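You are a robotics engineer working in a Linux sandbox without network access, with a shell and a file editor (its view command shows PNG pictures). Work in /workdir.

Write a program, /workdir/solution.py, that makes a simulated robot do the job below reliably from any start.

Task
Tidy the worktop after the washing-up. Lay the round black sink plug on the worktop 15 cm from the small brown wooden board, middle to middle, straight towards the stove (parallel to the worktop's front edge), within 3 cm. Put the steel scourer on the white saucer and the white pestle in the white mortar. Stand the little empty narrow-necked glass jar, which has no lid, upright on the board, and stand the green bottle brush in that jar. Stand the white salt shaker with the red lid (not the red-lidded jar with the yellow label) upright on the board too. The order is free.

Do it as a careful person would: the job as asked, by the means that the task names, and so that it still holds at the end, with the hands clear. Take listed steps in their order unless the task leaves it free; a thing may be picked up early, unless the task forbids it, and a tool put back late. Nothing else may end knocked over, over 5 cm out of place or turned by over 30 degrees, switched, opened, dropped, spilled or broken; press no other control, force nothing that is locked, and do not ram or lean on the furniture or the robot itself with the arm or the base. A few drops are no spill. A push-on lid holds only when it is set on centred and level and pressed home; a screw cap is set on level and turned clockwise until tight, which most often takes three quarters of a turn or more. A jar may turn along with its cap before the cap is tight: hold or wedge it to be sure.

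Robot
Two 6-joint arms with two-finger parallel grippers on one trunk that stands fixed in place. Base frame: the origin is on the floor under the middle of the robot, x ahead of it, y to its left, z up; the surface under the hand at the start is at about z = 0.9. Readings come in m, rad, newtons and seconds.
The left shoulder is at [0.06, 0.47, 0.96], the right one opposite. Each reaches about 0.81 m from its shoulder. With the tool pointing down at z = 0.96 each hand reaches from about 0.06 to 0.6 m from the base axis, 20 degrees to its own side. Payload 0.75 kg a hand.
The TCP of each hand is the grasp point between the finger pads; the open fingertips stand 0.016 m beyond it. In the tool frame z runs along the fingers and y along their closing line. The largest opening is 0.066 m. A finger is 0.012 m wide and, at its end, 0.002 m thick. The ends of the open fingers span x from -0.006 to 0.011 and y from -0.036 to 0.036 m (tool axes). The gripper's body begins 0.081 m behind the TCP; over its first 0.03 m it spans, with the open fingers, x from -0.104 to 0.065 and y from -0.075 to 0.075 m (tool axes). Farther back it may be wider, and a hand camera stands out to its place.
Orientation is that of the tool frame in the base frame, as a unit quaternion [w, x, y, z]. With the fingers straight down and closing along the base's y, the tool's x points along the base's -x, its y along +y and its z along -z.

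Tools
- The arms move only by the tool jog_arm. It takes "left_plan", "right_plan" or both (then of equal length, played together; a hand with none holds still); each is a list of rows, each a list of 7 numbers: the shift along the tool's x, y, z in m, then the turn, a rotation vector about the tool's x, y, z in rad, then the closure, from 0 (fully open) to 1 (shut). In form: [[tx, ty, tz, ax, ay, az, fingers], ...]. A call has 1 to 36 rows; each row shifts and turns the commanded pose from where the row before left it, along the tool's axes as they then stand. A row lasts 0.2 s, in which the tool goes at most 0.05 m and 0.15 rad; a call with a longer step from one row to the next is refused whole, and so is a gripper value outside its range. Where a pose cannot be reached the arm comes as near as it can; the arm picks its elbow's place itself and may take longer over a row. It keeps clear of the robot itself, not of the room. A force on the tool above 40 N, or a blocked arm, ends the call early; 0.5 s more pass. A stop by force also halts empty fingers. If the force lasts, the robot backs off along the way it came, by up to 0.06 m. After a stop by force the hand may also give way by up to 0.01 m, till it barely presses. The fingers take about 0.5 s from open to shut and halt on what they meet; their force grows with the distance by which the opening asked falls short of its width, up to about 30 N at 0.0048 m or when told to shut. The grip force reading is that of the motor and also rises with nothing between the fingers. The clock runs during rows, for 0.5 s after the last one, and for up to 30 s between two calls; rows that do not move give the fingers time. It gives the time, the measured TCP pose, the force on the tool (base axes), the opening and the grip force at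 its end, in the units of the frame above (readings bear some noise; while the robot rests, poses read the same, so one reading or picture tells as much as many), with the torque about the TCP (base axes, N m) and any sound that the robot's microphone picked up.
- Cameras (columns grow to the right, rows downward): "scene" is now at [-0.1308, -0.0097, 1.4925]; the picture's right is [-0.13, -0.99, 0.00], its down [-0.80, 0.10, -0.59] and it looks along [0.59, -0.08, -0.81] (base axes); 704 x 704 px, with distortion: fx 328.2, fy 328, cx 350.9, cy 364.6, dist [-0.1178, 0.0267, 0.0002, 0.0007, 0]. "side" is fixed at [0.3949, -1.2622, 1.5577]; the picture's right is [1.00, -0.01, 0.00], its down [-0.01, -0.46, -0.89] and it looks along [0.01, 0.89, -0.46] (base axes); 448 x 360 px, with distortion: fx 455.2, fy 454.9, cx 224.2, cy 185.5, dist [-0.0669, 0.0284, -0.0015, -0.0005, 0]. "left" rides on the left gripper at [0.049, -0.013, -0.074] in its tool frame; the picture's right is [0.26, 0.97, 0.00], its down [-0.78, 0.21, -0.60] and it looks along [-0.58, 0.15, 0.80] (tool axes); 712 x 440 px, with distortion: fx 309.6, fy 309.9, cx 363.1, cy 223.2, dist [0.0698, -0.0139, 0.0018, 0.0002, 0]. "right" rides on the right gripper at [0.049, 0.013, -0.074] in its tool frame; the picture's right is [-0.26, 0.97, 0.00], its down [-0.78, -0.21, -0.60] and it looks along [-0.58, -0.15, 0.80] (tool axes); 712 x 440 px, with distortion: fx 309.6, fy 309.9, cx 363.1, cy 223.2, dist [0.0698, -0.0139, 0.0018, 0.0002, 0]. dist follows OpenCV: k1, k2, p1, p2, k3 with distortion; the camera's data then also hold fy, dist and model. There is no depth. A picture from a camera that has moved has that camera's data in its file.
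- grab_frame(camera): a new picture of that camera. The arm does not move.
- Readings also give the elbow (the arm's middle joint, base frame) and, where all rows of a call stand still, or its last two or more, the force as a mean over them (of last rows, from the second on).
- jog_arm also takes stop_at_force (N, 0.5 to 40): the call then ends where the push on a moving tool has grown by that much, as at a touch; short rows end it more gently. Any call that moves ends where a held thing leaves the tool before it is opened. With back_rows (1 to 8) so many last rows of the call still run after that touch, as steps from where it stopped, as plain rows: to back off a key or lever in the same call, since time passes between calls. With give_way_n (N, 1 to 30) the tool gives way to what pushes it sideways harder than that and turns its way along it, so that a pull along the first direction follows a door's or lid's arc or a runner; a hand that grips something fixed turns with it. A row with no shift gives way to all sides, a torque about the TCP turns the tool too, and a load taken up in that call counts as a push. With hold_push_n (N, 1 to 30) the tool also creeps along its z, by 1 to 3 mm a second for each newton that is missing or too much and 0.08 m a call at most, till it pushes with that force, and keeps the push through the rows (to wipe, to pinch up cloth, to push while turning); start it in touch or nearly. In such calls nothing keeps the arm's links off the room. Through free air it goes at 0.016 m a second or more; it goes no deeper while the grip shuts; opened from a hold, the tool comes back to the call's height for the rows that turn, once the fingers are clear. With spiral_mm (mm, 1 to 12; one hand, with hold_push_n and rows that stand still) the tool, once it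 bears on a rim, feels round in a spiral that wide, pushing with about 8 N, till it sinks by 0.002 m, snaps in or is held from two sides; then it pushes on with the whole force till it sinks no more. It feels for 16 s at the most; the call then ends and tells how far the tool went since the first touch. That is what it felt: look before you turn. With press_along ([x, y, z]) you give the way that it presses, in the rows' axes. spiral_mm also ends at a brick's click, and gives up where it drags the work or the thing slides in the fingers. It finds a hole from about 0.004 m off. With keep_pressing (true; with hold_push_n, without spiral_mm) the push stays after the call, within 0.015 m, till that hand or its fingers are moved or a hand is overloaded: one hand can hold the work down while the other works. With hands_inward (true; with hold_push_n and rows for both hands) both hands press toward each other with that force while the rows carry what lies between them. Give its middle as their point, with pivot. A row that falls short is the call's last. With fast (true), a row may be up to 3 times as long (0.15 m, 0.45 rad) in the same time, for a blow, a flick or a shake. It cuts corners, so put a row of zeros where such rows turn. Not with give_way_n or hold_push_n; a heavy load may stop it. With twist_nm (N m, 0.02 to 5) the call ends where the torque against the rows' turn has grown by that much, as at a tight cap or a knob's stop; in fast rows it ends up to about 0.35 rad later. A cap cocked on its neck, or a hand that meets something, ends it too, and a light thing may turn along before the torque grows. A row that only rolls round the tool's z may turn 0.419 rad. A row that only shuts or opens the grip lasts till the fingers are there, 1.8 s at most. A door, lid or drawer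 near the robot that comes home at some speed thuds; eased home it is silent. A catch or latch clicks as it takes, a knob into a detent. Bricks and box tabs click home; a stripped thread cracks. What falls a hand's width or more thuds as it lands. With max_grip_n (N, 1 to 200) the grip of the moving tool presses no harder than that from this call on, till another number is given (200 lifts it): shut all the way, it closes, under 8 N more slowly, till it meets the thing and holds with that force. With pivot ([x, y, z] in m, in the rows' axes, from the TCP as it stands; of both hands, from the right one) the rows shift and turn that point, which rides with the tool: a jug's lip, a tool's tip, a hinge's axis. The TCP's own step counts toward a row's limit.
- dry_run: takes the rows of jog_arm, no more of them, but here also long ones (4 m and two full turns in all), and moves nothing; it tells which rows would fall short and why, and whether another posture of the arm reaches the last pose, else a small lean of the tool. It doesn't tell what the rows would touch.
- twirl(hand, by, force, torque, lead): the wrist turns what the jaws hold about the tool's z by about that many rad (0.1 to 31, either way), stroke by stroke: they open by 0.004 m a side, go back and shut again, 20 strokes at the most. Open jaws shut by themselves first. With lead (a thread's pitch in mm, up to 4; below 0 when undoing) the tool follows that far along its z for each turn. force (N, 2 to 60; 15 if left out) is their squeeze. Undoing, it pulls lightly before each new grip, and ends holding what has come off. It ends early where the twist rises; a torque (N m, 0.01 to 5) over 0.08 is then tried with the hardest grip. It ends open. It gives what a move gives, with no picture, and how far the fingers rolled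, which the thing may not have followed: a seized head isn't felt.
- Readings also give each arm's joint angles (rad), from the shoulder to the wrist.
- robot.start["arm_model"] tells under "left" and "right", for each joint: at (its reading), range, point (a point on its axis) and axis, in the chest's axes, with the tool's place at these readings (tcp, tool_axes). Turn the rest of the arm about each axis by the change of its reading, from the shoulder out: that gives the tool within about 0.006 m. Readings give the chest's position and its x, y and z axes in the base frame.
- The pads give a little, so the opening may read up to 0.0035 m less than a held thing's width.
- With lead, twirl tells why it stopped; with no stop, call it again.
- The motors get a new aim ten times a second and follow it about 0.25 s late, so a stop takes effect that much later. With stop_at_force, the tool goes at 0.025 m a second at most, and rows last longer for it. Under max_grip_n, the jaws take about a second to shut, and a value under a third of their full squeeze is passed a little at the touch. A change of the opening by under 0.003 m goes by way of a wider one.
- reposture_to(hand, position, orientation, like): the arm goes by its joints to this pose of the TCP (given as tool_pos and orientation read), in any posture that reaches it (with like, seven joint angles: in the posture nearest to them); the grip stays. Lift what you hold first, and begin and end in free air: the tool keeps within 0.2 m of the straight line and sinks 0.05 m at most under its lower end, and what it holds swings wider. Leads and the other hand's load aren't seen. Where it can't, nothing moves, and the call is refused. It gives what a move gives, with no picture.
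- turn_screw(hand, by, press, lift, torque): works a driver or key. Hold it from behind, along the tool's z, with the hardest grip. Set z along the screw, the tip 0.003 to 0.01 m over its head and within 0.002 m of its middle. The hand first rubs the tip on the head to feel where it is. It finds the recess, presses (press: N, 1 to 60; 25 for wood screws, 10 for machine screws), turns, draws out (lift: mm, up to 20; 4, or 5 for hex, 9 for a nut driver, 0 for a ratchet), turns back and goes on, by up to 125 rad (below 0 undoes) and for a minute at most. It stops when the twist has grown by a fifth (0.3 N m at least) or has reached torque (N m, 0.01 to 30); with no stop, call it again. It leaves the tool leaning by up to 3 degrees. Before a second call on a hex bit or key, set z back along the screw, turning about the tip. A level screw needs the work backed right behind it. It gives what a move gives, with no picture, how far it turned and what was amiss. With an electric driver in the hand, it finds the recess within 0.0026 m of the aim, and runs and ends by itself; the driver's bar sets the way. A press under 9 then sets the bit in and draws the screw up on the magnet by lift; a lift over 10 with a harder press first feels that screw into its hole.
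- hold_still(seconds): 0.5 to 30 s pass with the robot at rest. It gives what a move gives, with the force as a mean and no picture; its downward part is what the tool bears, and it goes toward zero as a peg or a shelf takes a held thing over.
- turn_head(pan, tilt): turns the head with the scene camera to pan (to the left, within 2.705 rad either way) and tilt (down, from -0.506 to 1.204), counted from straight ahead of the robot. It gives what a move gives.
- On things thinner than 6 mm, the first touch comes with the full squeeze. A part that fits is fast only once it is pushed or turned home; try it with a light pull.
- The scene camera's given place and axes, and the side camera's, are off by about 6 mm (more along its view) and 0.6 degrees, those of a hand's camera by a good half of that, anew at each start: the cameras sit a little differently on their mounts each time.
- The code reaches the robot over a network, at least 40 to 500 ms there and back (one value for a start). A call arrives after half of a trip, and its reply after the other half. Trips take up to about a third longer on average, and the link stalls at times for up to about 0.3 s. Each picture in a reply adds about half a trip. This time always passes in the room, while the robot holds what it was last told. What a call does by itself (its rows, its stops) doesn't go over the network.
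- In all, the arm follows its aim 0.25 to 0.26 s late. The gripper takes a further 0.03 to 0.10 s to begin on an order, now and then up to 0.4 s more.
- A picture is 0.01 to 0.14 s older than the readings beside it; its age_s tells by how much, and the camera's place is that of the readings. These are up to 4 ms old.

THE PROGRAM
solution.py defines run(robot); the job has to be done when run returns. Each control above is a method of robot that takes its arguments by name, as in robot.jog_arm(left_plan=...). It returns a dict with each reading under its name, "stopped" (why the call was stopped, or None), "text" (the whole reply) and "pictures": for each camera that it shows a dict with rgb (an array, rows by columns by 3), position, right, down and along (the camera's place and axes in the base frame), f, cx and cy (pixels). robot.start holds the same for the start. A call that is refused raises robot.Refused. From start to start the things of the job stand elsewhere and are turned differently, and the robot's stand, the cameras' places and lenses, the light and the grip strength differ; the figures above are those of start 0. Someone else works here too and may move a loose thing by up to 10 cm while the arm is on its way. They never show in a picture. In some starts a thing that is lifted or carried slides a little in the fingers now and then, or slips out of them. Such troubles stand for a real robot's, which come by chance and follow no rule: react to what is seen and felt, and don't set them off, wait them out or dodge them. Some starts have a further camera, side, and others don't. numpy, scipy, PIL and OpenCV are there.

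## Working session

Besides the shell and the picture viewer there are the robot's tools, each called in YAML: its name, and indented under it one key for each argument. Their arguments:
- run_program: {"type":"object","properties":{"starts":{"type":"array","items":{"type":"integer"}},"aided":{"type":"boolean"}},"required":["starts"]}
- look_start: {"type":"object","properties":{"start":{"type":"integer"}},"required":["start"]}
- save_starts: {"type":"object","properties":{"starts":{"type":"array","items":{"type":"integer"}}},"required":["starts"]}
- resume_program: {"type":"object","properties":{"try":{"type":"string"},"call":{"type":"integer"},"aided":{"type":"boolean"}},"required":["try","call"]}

Start 0 reads:
t: 0.0
left_tool_pos: [0.3008, 0.4705, 1.1579]
left_orientation: [-0.003, 0.001, 1.0, 0.0]
left_force: [-0.2, 0.0, 0.6]
left_moment: [0.0, 0.01, -0.02]
left_width: 0.0659
left_gripper_force: 0.1
left_joint angles: [-0.002, -0.335, 0.0, 1.585, 0.0, 1.901, -0.003]
left_elbow: [0.0181, 0.4698, 1.263]
right_tool_pos: [0.2831, -0.2132, 1.1545]
right_orientation: [-0.003, 0.0, 1.0, -0.003]
right_force: [0.9, 0.5, 0.5]
right_moment: [-0.09, 0.01, -0.02]
right_width: 0.0659
right_gripper_force: 0.0
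right_joint angles: [0.855, -0.009, 0.0, 1.262, 0.0, 1.897, 0.853]
right_elbow: [0.097, -0.4269, 1.2599]
chest position: [0.0, -0.0002, 0.96]
chest axes: [[1.0, -0.0002, 0.0], [0.0002, 1.0, 0.0], [0.0, 0.0, 1.0]]
head pan, tilt: [-0.127, 0.937]
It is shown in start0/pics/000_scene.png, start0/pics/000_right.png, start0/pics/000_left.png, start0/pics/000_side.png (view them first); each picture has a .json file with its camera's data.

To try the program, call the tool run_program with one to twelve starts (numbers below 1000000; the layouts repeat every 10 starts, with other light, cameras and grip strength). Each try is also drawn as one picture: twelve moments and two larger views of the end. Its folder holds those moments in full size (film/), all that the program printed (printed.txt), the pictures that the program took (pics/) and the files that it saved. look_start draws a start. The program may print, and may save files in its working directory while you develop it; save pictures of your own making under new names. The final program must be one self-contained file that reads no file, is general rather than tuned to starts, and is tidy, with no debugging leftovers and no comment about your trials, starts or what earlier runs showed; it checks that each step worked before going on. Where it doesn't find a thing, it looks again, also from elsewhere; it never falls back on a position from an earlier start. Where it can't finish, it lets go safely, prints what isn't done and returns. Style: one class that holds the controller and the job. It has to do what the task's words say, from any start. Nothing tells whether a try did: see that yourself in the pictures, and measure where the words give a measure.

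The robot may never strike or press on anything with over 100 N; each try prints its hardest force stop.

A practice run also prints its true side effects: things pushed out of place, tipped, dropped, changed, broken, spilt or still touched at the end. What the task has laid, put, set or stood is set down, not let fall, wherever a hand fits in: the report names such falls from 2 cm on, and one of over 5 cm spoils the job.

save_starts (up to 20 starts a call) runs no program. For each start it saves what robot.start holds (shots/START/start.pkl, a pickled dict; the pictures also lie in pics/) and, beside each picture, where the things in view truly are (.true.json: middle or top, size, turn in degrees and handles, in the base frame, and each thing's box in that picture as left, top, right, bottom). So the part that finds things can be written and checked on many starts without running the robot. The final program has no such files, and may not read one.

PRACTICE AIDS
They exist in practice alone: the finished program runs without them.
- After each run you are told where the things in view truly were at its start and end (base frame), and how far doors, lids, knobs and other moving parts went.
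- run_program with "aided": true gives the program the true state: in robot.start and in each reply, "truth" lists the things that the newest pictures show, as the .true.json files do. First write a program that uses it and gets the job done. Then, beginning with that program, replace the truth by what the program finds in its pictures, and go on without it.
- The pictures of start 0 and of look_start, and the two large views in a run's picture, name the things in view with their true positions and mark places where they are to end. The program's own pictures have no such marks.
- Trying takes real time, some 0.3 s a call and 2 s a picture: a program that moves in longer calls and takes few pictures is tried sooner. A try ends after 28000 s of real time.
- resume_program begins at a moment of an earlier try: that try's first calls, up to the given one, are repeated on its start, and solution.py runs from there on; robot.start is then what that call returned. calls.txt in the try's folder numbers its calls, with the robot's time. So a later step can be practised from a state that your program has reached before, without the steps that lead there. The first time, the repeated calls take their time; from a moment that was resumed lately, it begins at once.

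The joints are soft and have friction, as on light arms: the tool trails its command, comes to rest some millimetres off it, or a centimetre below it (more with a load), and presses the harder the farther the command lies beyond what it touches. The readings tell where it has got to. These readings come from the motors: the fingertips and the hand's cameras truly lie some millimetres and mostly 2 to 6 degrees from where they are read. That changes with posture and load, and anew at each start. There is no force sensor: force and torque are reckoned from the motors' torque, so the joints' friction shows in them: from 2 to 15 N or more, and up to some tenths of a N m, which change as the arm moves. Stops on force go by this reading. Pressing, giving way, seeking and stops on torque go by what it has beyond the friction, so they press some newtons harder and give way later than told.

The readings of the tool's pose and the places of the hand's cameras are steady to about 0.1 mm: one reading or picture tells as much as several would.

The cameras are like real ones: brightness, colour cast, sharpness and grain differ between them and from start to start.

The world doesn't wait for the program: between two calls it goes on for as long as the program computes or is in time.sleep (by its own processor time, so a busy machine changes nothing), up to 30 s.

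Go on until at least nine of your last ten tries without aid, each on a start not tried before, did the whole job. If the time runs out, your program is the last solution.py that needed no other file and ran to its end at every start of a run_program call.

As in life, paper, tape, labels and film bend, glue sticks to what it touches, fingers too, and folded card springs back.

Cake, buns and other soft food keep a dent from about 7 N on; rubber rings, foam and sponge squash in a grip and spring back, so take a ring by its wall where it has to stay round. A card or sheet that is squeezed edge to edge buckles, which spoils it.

```bash
cd /workdir; ls -laR . | head -50; cat start0/pics/*.json; nproc; free -g; python3 -c "import cv2, scipy, numpy; print(cv2.__version__, scipy.__version__, numpy.__version__)"; python3 --version; pip list 2>/dev/null
```

```text
.:
total 16
drwxr-xr-x  4 agent agent 4096 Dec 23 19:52 .
drwxr-xr-x 22 root  root  4096 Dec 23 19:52 ..
drwxr-xr-x  2 agent agent 4096 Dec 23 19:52 pics
drwxr-xr-x  3 agent agent 4096 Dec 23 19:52 start0

./pics:
total 8
drwxr-xr-x 2 agent agent 4096 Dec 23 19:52 .
drwxr-xr-x 4 agent agent 4096 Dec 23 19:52 ..

./start0:
total 12
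drwxr-xr-x 3 agent agent 4096 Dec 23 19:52 .
drwxr-xr-x 4 agent agent 4096 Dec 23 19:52 ..
drwxr-xr-x 2 agent agent 4096 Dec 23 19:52 pics

./start0/pics:
total 1872
drwxr-xr-x 2 agent agent   4096 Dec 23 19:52 .
drwxr-xr-x 3 agent agent   4096 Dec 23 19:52 ..
-rw-r--r-- 1 agent agent    276 Jan  1  1970 000_left.json
-rw-r--r-- 1 agent agent 440970 Jan  1  1970 000_left.png
-rw-r--r-- 1 agent agent    278 Jan  1  1970 000_right.json
-rw-r--r-- 1 agent agent 407107 Jan  1  1970 000_right.png
-rw-r--r-- 1 agent agent    278 Jan  1  1970 000_scene.json
-rw-r--r-- 1 agent agent 753326 Jan  1  1970 000_scene.png
-rw-r--r-- 1 agent agent    279 Jan  1  1970 000_side.json
-rw-r--r-- 1 agent agent 283874 Jan  1  1970 000_side.png
{"position": [0.2526, 0.4578, 1.2314], "right": [-0.2549, 0.9669, 0.0042], "down": [0.7793, 0.2029, 0.5929], "along": [0.5724, 0.1544, -0.8053], "f": 309.6, "cx": 363.1, "cy": 223.2, "fy": 309.9, "dist": [0.0698, -0.0139, 0.0018, 0.0002, 0], "model": "radial", "age_s": 0.044}{"position": [0.2353, -0.201, 1.2291], "right": [0.2552, 0.9669, -0.0051], "down": [0.7779, -0.2022, 0.5949], "along": [0.5742, -0.1558, -0.8038], "f": 309.6, "cx": 363.1, "cy": 223.2, "fy": 309.9, "dist": [0.0698, -0.0139, 0.0018, 0.0002, 0], "model": "radial", "age_s": 0.051}{"position": [-0.1308, -0.0097, 1.4925], "right": [-0.1275, -0.9918, 0.0], "down": [-0.7994, 0.1028, -0.5919], "along": [0.5871, -0.0755, -0.806], "f": 328.2, "cx": 350.9, "cy": 364.6, "fy": 328.0, "dist": [-0.1178, 0.0267, 0.0002, 0.0007, 0], "model": "radial", "age_s": 0.051}{"position": [0.3949, -1.2622, 1.5577], "right": [0.9999, -0.0129, 0.0], "down": [-0.0059, -0.4563, -0.8898], "along": [0.0115, 0.8898, -0.4563], "f": 455.2, "cx": 224.2, "cy": 185.5, "fy": 454.9, "dist": [-0.0669, 0.0284, -0.0015, -0.0005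, 0], "model": "radial", "age_s": 0.095}2
               total        used        free      shared  buff/cache   available
Mem:               3           0           3           0           0           3
Swap:              0           0           0
4.12.0 1.16.1 2.3.5
Python 3.13.15
```

View /workdir/start0/pics/000_scene.png

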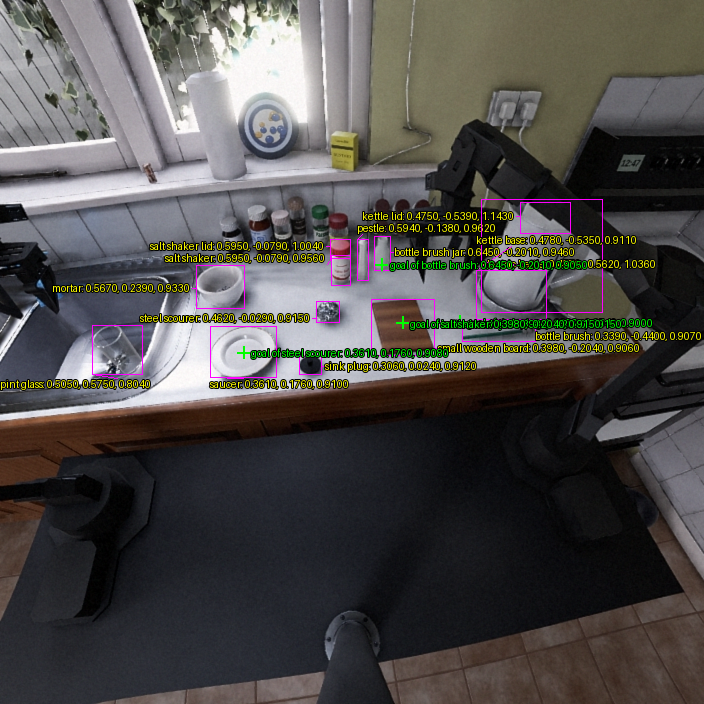

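View /workdir/start0/pics/000_right.png

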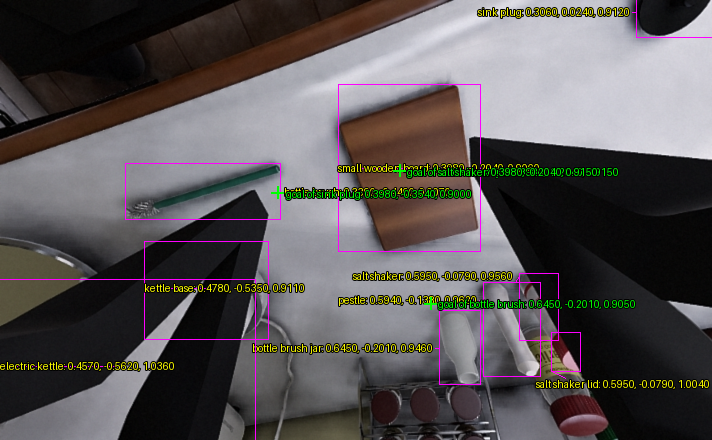

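View /workdir/start0/pics/000_left.png

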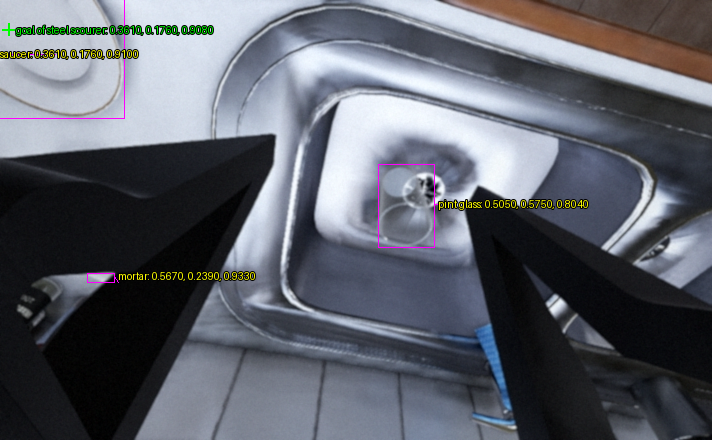

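View /workdir/start0/pics/000_side.png

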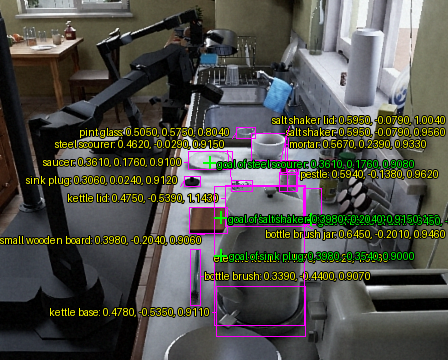

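save_starts:
  starts: [0,1,2,3,4,5,6,7,8,9,10,11,12,13,14,15,16,17,18,19]

```text
shots/0: start.pkl, pics/000_scene.true.json, pics/000_right.true.json, pics/000_left.true.json, pics/000_side.true.json
shots/1: start.pkl, pics/000_scene.true.json, pics/000_right.true.json, pics/000_left.true.json, pics/000_side.true.json
shots/2: start.pkl, pics/000_scene.true.json, pics/000_right.true.json, pics/000_left.true.json, pics/000_side.true.json
shots/3: start.pkl, pics/000_scene.true.json, pics/000_right.true.json, pics/000_left.true.json, pics/000_side.true.json
shots/4: start.pkl, pics/000_scene.true.json, pics/000_right.true.json, pics/000_left.true.json, pics/000_side.true.json
shots/5: start.pkl, pics/000_scene.true.json, pics/000_right.true.json, pics/000_left.true.json, pics/000_side.true.json
shots/6: start.pkl, pics/000_scene.true.json, pics/000_right.true.json, pics/000_left.true.json, pics/000_side.true.json
shots/7: start.pkl, pics/000_scene.true.json, pics/000_right.true.json, pics/000_left.true.json, pics/000_side.true.json
shots/8: start.pkl, pics/000_scene.true.json, pics/000_right.true.json, pics/000_left.true.json, pics/000_side.true.json
shots/9: start.pkl, pics/000_scene.true.json, pics/000_right.true.json, pics/000_left.true.json, pics/000_side.true.json
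shots/10: start.pkl, pics/000_scene.true.json, pics/000_right.true.json, pics/000_left.true.json, pics/000_side.true.json
shots/11: start.pkl, pics/000_scene.true.json, pics/000_right.true.json, pics/000_left.true.json, pics/000_side.true.json
shots/12: start.pkl, pics/000_scene.true.json, pics/000_right.true.json, pics/000_left.true.json, pics/000_side.true.json
shots/13: start.pkl, pics/000_scene.true.json, pics/000_right.true.json, pics/000_left.true.json, pics/000_side.true.json
shots/14: start.pkl, pics/000_scene.true.json, pics/000_right.true.json, pics/000_left.true.json, pics/000_side.true.json
shots/15: start.pkl, pics/000_scene.true.json, pics/000_right.true.json, pics/000_left.true.json, pics/000_side.true.json
shots/16: start.pkl, pics/000_scene.true.json, pics/000_right.true.json, pics/000_left.true.json, pics/000_side.true.json
shots/17: start.pkl, pics/000_scene.true.json, pics/000_right.true.json, pics/000_left.true.json, pics/000_side.true.json
shots/18: start.pkl, pics/000_scene.true.json, pics/000_right.true.json, pics/000_left.true.json, pics/000_side.true.json
shots/19: start.pkl, pics/000_scene.true.json, pics/000_right.true.json, pics/000_left.true.json, pics/000_side.true.json
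```

```bash
cd /workdir; ls shots/0 shots/0/pics; cat shots/0/pics/000_scene.true.json; echo; python3 -c "
import pickle
d=pickle.load(open('shots/0/start.pkl','rb'))
for k,v in d.items():
    if k=='pictures':
        for c,p in v.items():
            print(c,{a:(b if a!='rgb' else b.shape) for a,b in p.items()})
    else: print(k,repr(v))
"
```

```text
shots/0:
pics
start.pkl

shots/0/pics:
000_left.json
000_left.png
000_left.true.json
000_right.json
000_right.png
000_right.true.json
000_scene.json
000_scene.png
000_scene.true.json
000_side.json
000_side.png
000_side.true.json
{"time_s": 0.0, "things": [{"name": "sink plug", "centre": [0.306, 0.024, 0.912], "size": [0.05, 0.05, 0.024], "yaw": -10.0, "tilt": 0, "foot_top_z": [0.9, 0.924], "box": [299, 356, 321, 374]}, {"name": "worktop beside the sink", "top": [0.39, -0.07, 0.9], "size": [0.68, 0.24], "yaw": -90.0}, {"name": "steel scourer", "centre": [0.462, -0.029, 0.915], "size": [0.064, 0.056, 0.03], "yaw": 158.0, "tilt": 10, "foot_top_z": [0.893, 0.936], "box": [316, 301, 339, 322]}, {"name": "saucer", "centre": [0.361, 0.176, 0.91], "size": [0.15, 0.15, 0.02], "yaw": -157.0, "tilt": 0, "foot_top_z": [0.9, 0.92], "box": [210, 326, 276, 377]}, {"name": "pestle", "centre": [0.594, -0.138, 0.962], "size": [0.032, 0.032, 0.125], "yaw": -110.0, "tilt": 0, "foot_top_z": [0.9, 1.025], "box": [357, 239, 368, 280]}, {"name": "mortar", "centre": [0.567, 0.239, 0.933], "size": [0.12, 0.12, 0.067], "yaw": 128.0, "tilt": 0, "foot_top_z": [0.9, 0.967], "box": [196, 265, 244, 308]}, {"name": "bottle brush jar", "centre": [0.645, -0.201, 0.946], "size": [0.043, 0.043, 0.092], "yaw": -115.0, "tilt": 0, "foot_top_z": [0.9, 0.992], "box": [374, 236, 390, 270]}, {"name": "small wooden board", "centre": [0.398, -0.204, 0.906], "size":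 [0.12, 0.17, 0.012], "yaw": -90.0, "tilt": 0, "foot_top_z": [0.9, 0.912], "box": [371, 299, 434, 355]}, {"name": "bottle brush", "centre": [0.339, -0.44, 0.907], "size": [0.017, 0.016, 0.19], "yaw": 0.0, "tilt": 89, "foot_top_z": [0.896, 0.917], "box": [462, 326, 535, 341]}, {"name": "soap bottle", "top": [0.645, -0.201, 0.905], "size": [0.028, 0.028], "yaw": -115.0}, {"name": "salt shaker", "centre": [0.595, -0.079, 0.956], "size": [0.048, 0.048, 0.112], "yaw": -88.0, "tilt": 0, "foot_top_z": [0.9, 1.012], "box": [331, 255, 350, 285]}, {"name": "salt shaker lid", "centre": [0.595, -0.079, 1.004], "size": [0.05, 0.049, 0.022], "yaw": -88.0, "tilt": 0, "foot_top_z": [0.993, 1.015], "box": [330, 239, 350, 258]}, {"name": "kettle lid", "centre": [0.475, -0.539, 1.143], "handles": [[0.488, -0.523, 1.167]], "moves": "turns", "axis": [0.79, -0.62, 0.0], "pivot": [0.431, -0.595, 1.144], "now": -0.0, "shut_open": [0.0, 82.0], "box": [520, 202, 570, 233]}, {"name": "electric kettle", "centre": [0.457, -0.562, 1.036], "size": [0.226, 0.157, 0.24], "yaw": -128.0, "tilt": 0, "foot_top_z": [0.916, 1.156], "box": [481, 199, 602, 312]}, {"name": "pint glass", "centre": [0.505, 0.575, 0.804], "size": [0.08, 0.076, 0.135], "yaw": -90.0, "tilt": 0, "foot_top_z": [0.736, 0.872], "box": [92, 325, 142, 374]}, {"name": "kettle base", "centre": [0.478, -0.535, 0.911], "size": [0.183, 0.183, 0.023], "yaw": -128.0, "tilt": 0, "foot_top_z": [0.9, 0.923], "box": [476, 270, 546, 319]}]}
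stopped None
text 't: 0.0\nleft_tool_pos: [0.3008, 0.4705, 1.1579]\nleft_orientation: [-0.003, 0.001, 1.0, 0.0]\nleft_force: [-0.2, 0.0, 0.6]\nleft_moment: [0.0, 0.01, -0.02]\nleft_width: 0.0659\nleft_gripper_force: 0.1\nleft_joint angles: [-0.002, -0.335, 0.0, 1.585, 0.0, 1.901, -0.003]\nleft_elbow: [0.0181, 0.4698, 1.263]\nright_tool_pos: [0.2831, -0.2132, 1.1545]\nright_orientation: [-0.003, 0.0, 1.0, -0.003]\nright_force: [0.9, 0.5, 0.5]\nright_moment: [-0.09, 0.01, -0.02]\nright_width: 0.0659\nright_gripper_force: 0.0\nright_joint angles: [0.855, -0.009, 0.0, 1.262, 0.0, 1.897, 0.853]\nright_elbow: [0.097, -0.4269, 1.2599]\nchest position: [0.0, -0.0002, 0.96]\nchest axes: [[1.0, -0.0002, 0.0], [0.0002, 1.0, 0.0], [0.0, 0.0, 1.0]]\nhead pan, tilt: [-0.127, 0.937]'
t 0.0
left_tool_pos [0.3008, 0.4705, 1.1579]
left_orientation [-0.003, 0.001, 1.0, 0.0]
left_force [-0.2, 0.0, 0.6]
left_moment [0.0, 0.01, -0.02]
left_width 0.0659
left_gripper_force 0.1
left_joint angles [-0.002, -0.335, 0.0, 1.585, 0.0, 1.901, -0.003]
left_elbow [0.0181, 0.4698, 1.263]
right_tool_pos [0.2831, -0.2132, 1.1545]
right_orientation [-0.003, 0.0, 1.0, -0.003]
right_force [0.9, 0.5, 0.5]
right_moment [-0.09, 0.01, -0.02]
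right_width 0.0659
right_gripper_force 0.0
right_joint angles [0.855, -0.009, 0.0, 1.262, 0.0, 1.897, 0.853]
right_elbow [0.097, -0.4269, 1.2599]
chest position [0.0, -0.0002, 0.96]
chest axes [[1.0, -0.0002, 0.0], [0.0002, 1.0, 0.0], [0.0, 0.0, 1.0]]
head pan, tilt [-0.127, 0.937]
scene {'position': array([-0.1308, -0.0097,  1.4925]), 'right': array([-0.1275, -0.9918,  0.    ]), 'down': array([-0.7994,  0.1028, -0.5919]), 'along': array([ 0.5871, -0.0755, -0.806 ]), 'f': 328.2, 'cx': 350.9, 'cy': 364.6, 'fy': 328.0, 'dist': array([-0.1178,  0.0267,  0.0002,  0.0007,  0.    ]), 'model': 'radial', 'age_s': 0.051, 'rgb': (704, 704, 3)}
right {'position': array([ 0.2353, -0.201 ,  1.2291]), 'right': array([ 0.2552,  0.9669, -0.0051]), 'down': array([ 0.7779, -0.2022,  0.5949]), 'along': array([ 0.5742, -0.1558, -0.8038]), 'f': 309.6, 'cx': 363.1, 'cy': 223.2, 'fy': 309.9, 'dist': array([ 0.0698, -0.0139,  0.0018,  0.0002,  0.    ]), 'model': 'radial', 'age_s': 0.051, 'rgb': (440, 712, 3)}
left {'position': array([0.2526, 0.4578, 1.2314]), 'right': array([-0.2549,  0.9669,  0.0042]), 'down': array([0.7793, 0.2029, 0.5929]), 'along': array([ 0.5724,  0.1544, -0.8053]), 'f': 309.6, 'cx': 363.1, 'cy': 223.2, 'fy': 309.9, 'dist': array([ 0.0698, -0.0139,  0.0018,  0.0002,  0.    ]), 'model': 'radial', 'age_s': 0.044, 'rgb': (440, 712, 3)}
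side {'position': array([ 0.3949, -1.2622,  1.5577]), 'right': array([ 0.9999, -0.0129,  0.    ]), 'down': array([-0.0059, -0.4563, -0.8898]), 'along': array([ 0.0115,  0.8898, -0.4563]), 'f': 455.2, 'cx': 224.2, 'cy': 185.5, 'fy': 454.9, 'dist': array([-0.0669,  0.0284, -0.0015, -0.0005,  0.    ]), 'model': 'radial', 'age_s': 0.095, 'rgb': (360, 448, 3)}
arm_model {'left': {'at': [-0.00192, -0.33528, 0.0, 1.58493, -0.00017, 1.89997, -0.00384], 'range': [[-3.05433, 3.05433], [-1.81514, 1.22173], [0.0, 0.0], [0.03491, 3.10669], [-3.05433, 3.05433], [-1.8326, 2.19911], [-3.05433, 3.05433]], 'point': [[0.06, 0.47, -0.0481], [0.06, 0.47, 0.0], [0.06, 0.47, 0.0], [0.0175, 0.4699, 0.3029], [0.2073, 0.4703, 0.366], [0.3022, 0.4704, 0.3976], [0.3013, 0.4705, 0.2929]], 'axis': [[0.0, 0.0, -1.0], [-0.0018, 1.0, 0.0], [0.0, 0.0, 0.0], [-0.0018, 1.0, 0.0], [-0.9488, -0.0017, -0.3158], [-0.0019, 1.0, 0.0002], [0.0078, -0.0002, 1.0]], 'slides': [False, False, False, False, False, False, False], 'tcp': [0.3007, 0.4705, 0.1979], 'tool_axes': [[-1.0, 0.0012, 0.007], [0.0012, 1.0, 0.0002], [-0.007, 0.0002, -1.0]]}, 'right': {'at': [0.85573, -0.00838, 0.0, 1.26117, -0.00017, 1.8977, 0.85416], 'range': [[-3.05433, 3.05433], [-1.81514, 1.22173], [0.0, 0.0], [0.03491, 3.10669], [-3.05433, 3.05433], [-1.8326, 2.19911], [-3.05433, 3.05433]], 'point': [[0.06, -0.47, -0.048], [0.06, -0.47, 0.0], [0.06, -0.47, 0.0], [0.0974, -0.4269, 0.3005], [0.2219, -0.2835, 0.363], [0.2842, -0.2118, 0.3943], [0.2836, -0.2125, 0.2896]], 'axis': [[0.0, 0.0, 1.0], [-0.7551, 0.6557, 0.0], [0.0, 0.0, 0.0], [-0.7551, 0.6557, 0.0], [0.6228, 0.7172, 0.3128], [-0.755, 0.6557, -0.0002], [-0.0056, -0.0067, -1.0]], 'slides': [False, False, False, False, False, False, False], 'tcp': [0.2832, -0.2131, 0.1946], 'tool_axes': [[-1.0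, -0.0007, 0.0048], [-0.0008, 1.0, -0.0067], [-0.0048, -0.0067, -1.0]]}}
```

View /workdir/shots/0/pics/000_scene.png

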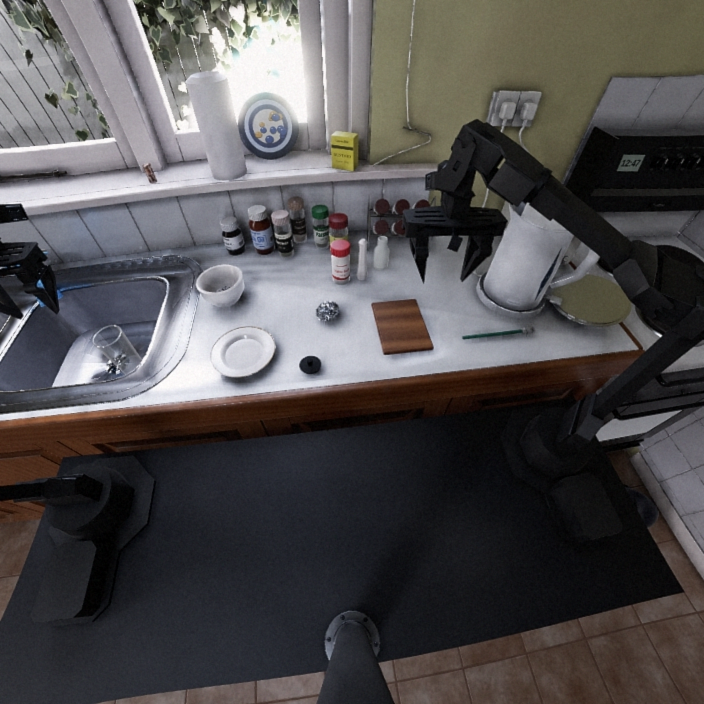

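```bash
cd /workdir; mkdir -p tmp; cat > tmp/ov.py <<'E'
import pickle,json,cv2,numpy as np,os
names=['sink plug','steel scourer','saucer','pestle','mortar','bottle brush jar','small wooden board','bottle brush','salt shaker','electric kettle','worktop beside the sink']
for s in range(20):
    d=pickle.load(open(f'shots/{s}/start.pkl','rb'))
    T={}
    for c in d['pictures']:
        for t in json.load(open(f'shots/{s}/pics/000_{c}.true.json'))['things']: T[t['name']]=t
    print('==',s,list(d['pictures']),d['left_tool_pos'],d['right_tool_pos'],d['head pan, tilt'],d['pictures']['scene']['position'],d['pictures']['scene']['f'], d['chest position'])
    if s<12:
      for n in names:
        t=T.get(n)
        if t: print('   ',n,t.get('centre',t.get('top')),t['size'],t['yaw'],t.get('tilt'))
        else: print('   ',n,None)
      print('    others',[(n,T[n].get('centre',T[n].get('top'))) for n in T if n not in names])
for k in range(2):
    ims=[]
    for s in range(k*10,k*10+10):
        im=cv2.imread(f'shots/{s}/pics/000_scene.png')[170:430,130:660]
        im=cv2.resize(im,None,fx=1.5,fy=1.5,interpolation=cv2.INTER_CUBIC)
        cv2.putText(im,str(s),(5,25),0,1,(0,255,255),2)
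        ims.append(im)
    cv2.imwrite(f'tmp/ov{k}.png',np.vstack([np.hstack(ims[i:i+2]) for i in range(0,10,2)]))
E
python3 tmp/ov.py
```

```text
== 0 ['scene', 'right', 'left', 'side'] [0.3008, 0.4705, 1.1579] [0.2831, -0.2132, 1.1545] [-0.127, 0.937] [-0.1308 -0.0097  1.4925] 328.2 [0.0, -0.0002, 0.96]
    sink plug [0.306, 0.024, 0.912] [0.05, 0.05, 0.024] -10.0 0
    steel scourer [0.462, -0.029, 0.915] [0.064, 0.056, 0.03] 158.0 10
    saucer [0.361, 0.176, 0.91] [0.15, 0.15, 0.02] -157.0 0
    pestle [0.594, -0.138, 0.962] [0.032, 0.032, 0.125] -110.0 0
    mortar [0.567, 0.239, 0.933] [0.12, 0.12, 0.067] 128.0 0
    bottle brush jar [0.645, -0.201, 0.946] [0.043, 0.043, 0.092] -115.0 0
    small wooden board [0.398, -0.204, 0.906] [0.12, 0.17, 0.012] -90.0 0
    bottle brush [0.339, -0.44, 0.907] [0.017, 0.016, 0.19] 0.0 89
    salt shaker [0.595, -0.079, 0.956] [0.048, 0.048, 0.112] -88.0 0
    electric kettle [0.457, -0.562, 1.036] [0.226, 0.157, 0.24] -128.0 0
    worktop beside the sink [0.39, -0.07, 0.9] [0.68, 0.24] -90.0 None
    others [('soap bottle', [0.645, -0.201, 0.905]), ('salt shaker lid', [0.595, -0.079, 1.004]), ('kettle lid', [0.475, -0.539, 1.143]), ('pint glass', [0.505, 0.575, 0.804]), ('kettle base', [0.478, -0.535, 0.911])]
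== 1 ['scene', 'right', 'left', 'side'] [0.3, 0.1897, 1.1542] [0.3006, -0.4701, 1.1582] [0.044, 0.873] [-0.1264  0.0036  1.4976] 327.2 [0.0, 0.0001, 0.9601]
    sink plug [0.308, 0.097, 0.912] [0.05, 0.05, 0.024] -31.0 0
    steel scourer [0.425, 0.099, 0.915] [0.064, 0.056, 0.03] 157.0 10
    saucer [0.346, 0.289, 0.91] [0.15, 0.15, 0.02] -43.0 0
    pestle [0.532, 0.221, 0.962] [0.032, 0.032, 0.125] 48.0 0
    mortar [0.554, 0.373, 0.933] [0.12, 0.12, 0.067] -146.0 0
    bottle brush jar [0.636, 0.105, 0.946] [0.043, 0.043, 0.092] 83.0 0
    small wooden board [0.399, -0.079, 0.906] [0.12, 0.17, 0.012] -90.0 0
    bottle brush [0.339, -0.34, 0.907] [0.017, 0.016, 0.19] 0.0 89
    salt shaker [0.541, 0.1, 0.956] [0.048, 0.048, 0.112] -80.0 0
    electric kettle [0.457, -0.462, 1.036] [0.226, 0.157, 0.24] -128.0 0
    worktop beside the sink [0.39, 0.03, 0.9] [0.68, 0.24] -90.0 None
    others [('soap bottle', [0.636, 0.105, 0.905]), ('kettle lid', [0.475, -0.439, 1.143]), ('kettle switch', [0.408, -0.524, 0.938]), ('big saucepan lid', [0.398, -0.624, 0.926]), ('salt shaker lid', [0.541, 0.1, 1.004])]
== 2 ['scene', 'right', 'left', 'side'] [0.2998, 0.1883, 1.1539] [0.2753, -0.0918, 1.1525] [0.002, 0.707] [-1.1790e-01  2.0000e-04  1.5117e+00] 323.2 [0.0, 0.0002, 0.9599]
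    sink plug [0.269, 0.161, 0.912] [0.05, 0.05, 0.024] 92.0 1
    steel scourer [0.442, 0.136, 0.915] [0.064, 0.056, 0.03] 43.0 10
    saucer [0.358, 0.355, 0.91] [0.15, 0.15, 0.02] 169.0 0
    pestle [0.521, 0.162, 0.962] [0.032, 0.032, 0.125] 147.0 0
    mortar [0.563, 0.303, 0.933] [0.12, 0.12, 0.067] -83.0 0
    bottle brush jar [0.515, 0.027, 0.946] [0.043, 0.043, 0.092] 152.0 0
    small wooden board [0.337, -0.038, 0.906] [0.12, 0.17, 0.012] -90.0 0
    bottle brush [0.339, -0.34, 0.907] [0.017, 0.016, 0.19] 0.0 89
    salt shaker [0.63, 0.014, 0.956] [0.048, 0.048, 0.112] -105.0 0
    electric kettle [0.457, -0.462, 1.036] [0.226, 0.157, 0.24] -128.0 0
    worktop beside the sink [0.39, 0.03, 0.9] [0.68, 0.24] -90.0 None
    others [('soap bottle', [0.515, 0.027, 0.905]), ('salt shaker lid', [0.63, 0.014, 1.004]), ('kettle lid', [0.475, -0.439, 1.143])]
== 3 ['scene', 'right', 'left', 'side'] [0.2794, 0.2177, 1.1543] [0.3005, -0.47, 1.1582] [0.143, 0.606] [-0.1149  0.0132  1.521 ] 322.4 [-0.0002, -0.0002, 0.96]
    sink plug [0.353, 0.221, 0.912] [0.05, 0.05, 0.024] -104.0 0
    steel scourer [0.465, 0.223, 0.915] [0.064, 0.056, 0.03] -158.0 10
    saucer [0.42, 0.472, 0.91] [0.15, 0.15, 0.02] -177.0 0
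    pestle [0.551, 0.215, 0.962] [0.032, 0.032, 0.125] -13.0 0
    mortar [0.639, 0.422, 0.933] [0.12, 0.12, 0.067] -46.0 0
    bottle brush jar [0.659, 0.175, 0.946] [0.043, 0.043, 0.092] 6.0 0
    small wooden board [0.442, 0.103, 0.906] [0.12, 0.17, 0.012] -90.0 0
    bottle brush [0.389, -0.19, 0.907] [0.017, 0.016, 0.19] 0.0 89
    salt shaker [0.743, 0.234, 0.956] [0.048, 0.048, 0.112] 93.0 0
    electric kettle [0.507, -0.312, 1.036] [0.226, 0.157, 0.24] -128.0 0
    worktop beside the sink [0.44, 0.18, 0.9] [0.68, 0.24] -90.0 None
    others [('soap bottle', [0.659, 0.175, 0.905]), ('big saucepan lid', [0.448, -0.474, 0.926]), ('kettle lid', [0.525, -0.289, 1.143]), ('kettle switch', [0.458, -0.374, 0.938]), ('browning dial', [0.61, -0.428, 0.952])]
== 4 ['scene', 'right', 'left', 'side'] [0.2764, 0.0892, 1.1523] [0.292, -0.201, 1.154] [-0.168, 0.794] [-0.1232 -0.0141  1.5041] 316.7 [0.0, -0.0, 0.9599]
    sink plug [0.38, -0.033, 0.912] [0.05, 0.05, 0.024] 0.0 0
    steel scourer [0.478, 0.049, 0.915] [0.064, 0.056, 0.03] -89.0 10
    saucer [0.378, 0.175, 0.91] [0.15, 0.15, 0.02] -86.0 0
    pestle [0.467, -0.076, 0.962] [0.032, 0.032, 0.125] -168.0 0
    mortar [0.665, 0.226, 0.933] [0.12, 0.12, 0.067] -38.0 0
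    bottle brush jar [0.598, -0.124, 0.946] [0.043, 0.043, 0.092] -78.0 0
    small wooden board [0.413, -0.184, 0.906] [0.12, 0.17, 0.012] -90.0 0
    bottle brush [0.389, -0.49, 0.907] [0.017, 0.016, 0.19] 0.0 89
    salt shaker [0.681, -0.103, 0.956] [0.048, 0.048, 0.112] -120.0 0
    electric kettle None
    worktop beside the sink [0.44, -0.12, 0.9] [0.68, 0.24] -90.0 None
    others [('soap bottle', [0.598, -0.124, 0.905]), ('salt shaker lid', [0.681, -0.103, 1.004])]
== 5 ['scene', 'right', 'left', 'side'] [0.314, 0.2774, 1.1757] [0.3005, -0.4703, 1.1583] [0.148, 0.724] [-0.1196  0.0131  1.5102] 426.0 [0.0001, 0.0, 0.96]
    sink plug [0.358, 0.172, 0.912] [0.05, 0.05, 0.024] -125.0 0
    steel scourer [0.472, 0.19, 0.915] [0.064, 0.056, 0.03] -79.0 10
    saucer [0.392, 0.378, 0.91] [0.15, 0.15, 0.02] -148.0 0
    pestle [0.569, 0.135, 0.962] [0.032, 0.032, 0.125] 132.0 0
    mortar [0.669, 0.415, 0.933] [0.12, 0.12, 0.067] 172.0 0
    bottle brush jar [0.596, 0.251, 0.946] [0.043, 0.043, 0.092] -91.0 0
    small wooden board [0.422, 0.051, 0.906] [0.12, 0.17, 0.012] -90.0 0
    bottle brush [0.389, -0.24, 0.907] [0.017, 0.016, 0.19] 0.0 89
    salt shaker [0.691, 0.139, 0.956] [0.048, 0.048, 0.112] -23.0 0
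    electric kettle [0.507, -0.362, 1.036] [0.226, 0.157, 0.24] -128.0 0
    worktop beside the sink [0.44, 0.13, 0.9] [0.68, 0.24] -90.0 None
    others [('soap bottle', [0.596, 0.251, 0.905]), ('kettle lid', [0.525, -0.339, 1.143]), ('big saucepan lid', [0.448, -0.524, 0.926]), ('kettle switch', [0.458, -0.424, 0.938]), ('kettle base', [0.528, -0.335, 0.911])]
== 6 ['scene', 'right', 'left', 'side'] [0.272, 0.1016, 1.153] [0.2726, -0.0998, 1.1529] [-0.024, 0.789] [-0.1217 -0.0021  1.5046] 396.0 [0.0001, -0.0001, 0.96]
    sink plug [0.371, 0.159, 0.912] [0.05, 0.05, 0.024] 116.0 0
    steel scourer [0.4, 0.072, 0.915] [0.064, 0.056, 0.03] 157.0 10
    saucer [0.386, 0.341, 0.91] [0.15, 0.15, 0.02] 174.0 0
    pestle [0.505, 0.073, 0.962] [0.032, 0.032, 0.125] -68.0 0
    mortar [0.602, 0.281, 0.933] [0.12, 0.12, 0.067] -33.0 0
    bottle brush jar [0.568, -0.116, 0.946] [0.043, 0.043, 0.092] 41.0 0
    small wooden board [0.408, -0.079, 0.906] [0.12, 0.17, 0.012] -90.0 0
    bottle brush [0.339, -0.34, 0.907] [0.017, 0.016, 0.19] 0.0 89
    salt shaker [0.645, 0.093, 0.956] [0.048, 0.048, 0.112] 9.0 0
    electric kettle [0.457, -0.462, 1.036] [0.226, 0.157, 0.24] -128.0 0
    worktop beside the sink [0.39, 0.03, 0.9] [0.68, 0.24] -90.0 None
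    others [('soap bottle', [0.568, -0.116, 0.905]), ('kettle lid', [0.475, -0.439, 1.143]), ('salt shaker lid', [0.645, 0.093, 1.004])]
== 7 ['scene', 'right', 'left', 'side'] [0.2747, 0.2241, 1.1536] [0.3004, -0.4704, 1.1585] [0.183, 0.707] [-0.1194  0.0162  1.5119] 415.7 [-0.0, 0.0, 0.9599]
    sink plug [0.37, 0.2, 0.912] [0.05, 0.05, 0.024] -90.0 0
    steel scourer [0.482, 0.201, 0.915] [0.064, 0.056, 0.03] 94.0 10
    saucer [0.368, 0.423, 0.91] [0.15, 0.15, 0.02] -164.0 0
    pestle [0.577, 0.13, 0.962] [0.032, 0.032, 0.125] -65.0 0
    mortar [0.615, 0.322, 0.933] [0.12, 0.12, 0.067] 57.0 0
    bottle brush jar [0.541, -0.019, 0.946] [0.043, 0.043, 0.092] -86.0 0
    small wooden board [0.404, 0.04, 0.906] [0.12, 0.17, 0.012] -90.0 0
    bottle brush [0.389, -0.24, 0.907] [0.017, 0.016, 0.19] 0.0 89
    salt shaker [0.696, 0.149, 0.956] [0.048, 0.048, 0.112] 89.0 0
    electric kettle [0.507, -0.362, 1.036] [0.226, 0.157, 0.24] -128.0 0
    worktop beside the sink [0.44, 0.13, 0.9] [0.68, 0.24] -90.0 None
    others [('soap bottle', [0.541, -0.019, 0.905]), ('kettle lid', [0.525, -0.339, 1.143]), ('big saucepan lid', [0.448, -0.524, 0.926]), ('kettle switch', [0.458, -0.424, 0.938]), ('kettle base', [0.528, -0.335, 0.911])]
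== 8 ['scene', 'right', 'left', 'side'] [0.2636, 0.1206, 1.1534] [0.275, -0.0926, 1.1526] [-0.016, 0.815] [-1.2310e-01 -1.3000e-03  1.5024e+00] 358.9 [-0.0, -0.0001, 0.96]
    sink plug [0.329, 0.078, 0.912] [0.05, 0.05, 0.024] 178.0 0
    steel scourer [0.512, 0.144, 0.915] [0.064, 0.056, 0.03] -97.0 10
    saucer [0.359, 0.291, 0.91] [0.15, 0.15, 0.02] -23.0 0
    pestle [0.432, 0.024, 0.962] [0.032, 0.032, 0.125] 174.0 0
    mortar [0.648, 0.34, 0.933] [0.12, 0.12, 0.067] -100.0 0
    bottle brush jar [0.534, -0.042, 0.946] [0.043, 0.043, 0.092] 135.0 0
    small wooden board [0.406, -0.098, 0.906] [0.12, 0.17, 0.012] -90.0 0
    bottle brush [0.339, -0.34, 0.907] [0.017, 0.016, 0.19] 0.0 89
    salt shaker [0.652, 0.122, 0.956] [0.048, 0.048, 0.112] 43.0 0
    electric kettle [0.457, -0.462, 1.036] [0.226, 0.157, 0.24] -128.0 0
    worktop beside the sink [0.39, 0.03, 0.9] [0.68, 0.24] -90.0 None
    others [('soap bottle', [0.534, -0.042, 0.905]), ('kettle lid', [0.475, -0.439, 1.143]), ('salt shaker lid', [0.652, 0.122, 1.004])]
== 9 ['scene', 'right', 'left', 'side'] [0.3036, 0.1838, 1.1773] [0.2762, -0.0886, 1.153] [-0.012, 0.834] [-1.2300e-01 -1.0000e-03  1.4996e+00] 392.3 [0.0, -0.0001, 0.9599]
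    sink plug [0.339, 0.092, 0.912] [0.05, 0.05, 0.024] 74.0 0
    steel scourer [0.456, 0.125, 0.915] [0.064, 0.056, 0.03] -86.0 10
    saucer [0.342, 0.283, 0.91] [0.15, 0.15, 0.02] 84.0 0
    pestle [0.549, 0.14, 0.962] [0.032, 0.032, 0.125] 64.0 0
    mortar [0.525, 0.388, 0.933] [0.12, 0.12, 0.067] 173.0 0
    bottle brush jar [0.554, -0.126, 0.946] [0.043, 0.043, 0.092] 179.0 0
    small wooden board [0.354, -0.05, 0.906] [0.12, 0.17, 0.012] -90.0 0
    bottle brush [0.339, -0.34, 0.907] [0.017, 0.016, 0.19] 0.0 89
    salt shaker [0.659, 0.108, 0.956] [0.048, 0.048, 0.112] 157.0 0
    electric kettle [0.457, -0.462, 1.036] [0.226, 0.157, 0.24] -128.0 0
    worktop beside the sink [0.39, 0.03, 0.9] [0.68, 0.24] -90.0 None
    others [('soap bottle', [0.554, -0.126, 0.905]), ('salt shaker lid', [0.659, 0.108, 1.004]), ('kettle lid', [0.475, -0.439, 1.143])]
== 10 ['scene', 'right', 'left', 'side'] [0.3007, 0.4705, 1.1578] [0.2797, -0.2177, 1.1548] [-0.168, 0.693] [-0.1186 -0.0149  1.513 ] 393.9 [0.0001, -0.0001, 0.9601]
    sink plug [0.306, 0.024, 0.912] [0.05, 0.05, 0.024] -10.0 0
    steel scourer [0.462, -0.029, 0.915] [0.064, 0.056, 0.03] 158.0 10
    saucer [0.361, 0.176, 0.91] [0.15, 0.15, 0.02] -157.0 0
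    pestle [0.594, -0.138, 0.962] [0.032, 0.032, 0.125] -110.0 0
    mortar [0.567, 0.239, 0.933] [0.12, 0.12, 0.067] 128.0 0
    bottle brush jar [0.645, -0.201, 0.946] [0.043, 0.043, 0.092] -115.0 0
    small wooden board [0.398, -0.204, 0.906] [0.12, 0.17, 0.012] -90.0 0
    bottle brush [0.339, -0.44, 0.907] [0.017, 0.016, 0.19] 0.0 89
    salt shaker [0.595, -0.079, 0.956] [0.048, 0.048, 0.112] -88.0 0
    electric kettle [0.457, -0.562, 1.036] [0.226, 0.157, 0.24] -128.0 0
    worktop beside the sink [0.39, -0.07, 0.9] [0.68, 0.24] -90.0 None
    others [('soap bottle', [0.645, -0.201, 0.905]), ('kettle lid', [0.475, -0.539, 1.143]), ('salt shaker lid', [0.595, -0.079, 1.004]), ('pint glass', [0.505, 0.575, 0.804]), ('kettle base', [0.478, -0.535, 0.911])]
== 11 ['scene', 'right', 'left', 'side'] [0.2778, 0.2205, 1.1545] [0.3007, -0.47, 1.1578] [0.019, 0.675] [-0.1166  0.0017  1.5145] 401.0 [0.0001, 0.0, 0.9601]
    sink plug [0.308, 0.097, 0.912] [0.05, 0.05, 0.024] -31.0 0
    steel scourer [0.425, 0.099, 0.915] [0.064, 0.056, 0.03] 157.0 10
    saucer [0.346, 0.289, 0.91] [0.15, 0.15, 0.02] -43.0 0
    pestle [0.532, 0.221, 0.962] [0.032, 0.032, 0.125] 48.0 0
    mortar [0.554, 0.373, 0.933] [0.12, 0.12, 0.067] -146.0 0
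    bottle brush jar [0.636, 0.105, 0.946] [0.043, 0.043, 0.092] 83.0 0
    small wooden board [0.399, -0.079, 0.906] [0.12, 0.17, 0.012] -90.0 0
    bottle brush [0.339, -0.34, 0.907] [0.017, 0.016, 0.19] 0.0 89
    salt shaker [0.541, 0.1, 0.956] [0.048, 0.048, 0.112] -80.0 0
    electric kettle [0.457, -0.462, 1.036] [0.226, 0.157, 0.24] -128.0 0
    worktop beside the sink [0.39, 0.03, 0.9] [0.68, 0.24] -90.0 None
    others [('soap bottle', [0.636, 0.105, 0.905]), ('kettle lid', [0.475, -0.439, 1.143]), ('kettle switch', [0.408, -0.524, 0.938]), ('big saucepan lid', [0.398, -0.624, 0.926]), ('kettle base', [0.478, -0.435, 0.911])]
== 12 ['scene', 'right', 'left', 'side'] [0.2997, 0.1881, 1.1539] [0.281, -0.0726, 1.1526] [0.052, 0.787] [-0.1217  0.0044  1.5048] 398.9 [0.0, 0.0001, 0.9601]
== 13 ['scene', 'right', 'left', 'side'] [0.3172, 0.273, 1.1542] [0.3005, -0.4699, 1.1582] [0.243, 0.656] [-0.1185  0.022   1.5163] 317.2 [0.0001, -0.0, 0.9602]
== 14 ['scene', 'right', 'left', 'side'] [0.3005, 0.4699, 1.1577] [0.2578, -0.1335, 1.1538] [-0.187, 0.695] [-0.1189 -0.0166  1.5129] 318.3 [0.0001, 0.0001, 0.9601]
== 15 ['scene', 'right', 'left', 'side'] [0.2839, 0.2131, 1.154] [0.3006, -0.47, 1.1583] [0.112, 0.679] [-0.1173  0.01    1.5142] 350.7 [0.0001, 0.0, 0.96]
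== 16 ['scene', 'right', 'left', 'side'] [0.3007, 0.1874, 1.1539] [0.2631, -0.1222, 1.1535] [0.033, 0.899] [-0.1278  0.0026  1.4956] 342.2 [0.0002, -0.0, 0.9601]
== 17 ['scene', 'right', 'left', 'side'] [0.3068, 0.1775, 1.1536] [0.3005, -0.4705, 1.1584] [0.143, 0.616] [-0.1153  0.0132  1.5199] 411.9 [0.0, -0.0, 0.9601]
== 18 ['scene', 'right', 'left', 'side'] [0.269, 0.1081, 1.1533] [0.2813, -0.0724, 1.1521] [-0.037, 0.824] [-0.1236 -0.003   1.5017] 429.7 [-0.0001, 0.0, 0.9601]
== 19 ['scene', 'right', 'left', 'side'] [0.263, 0.124, 1.1533] [0.3004, -0.4699, 1.1579] [-0.037, 0.639] [-0.1152 -0.0034  1.5178] 346.0 [-0.0, -0.0001, 0.96]
```

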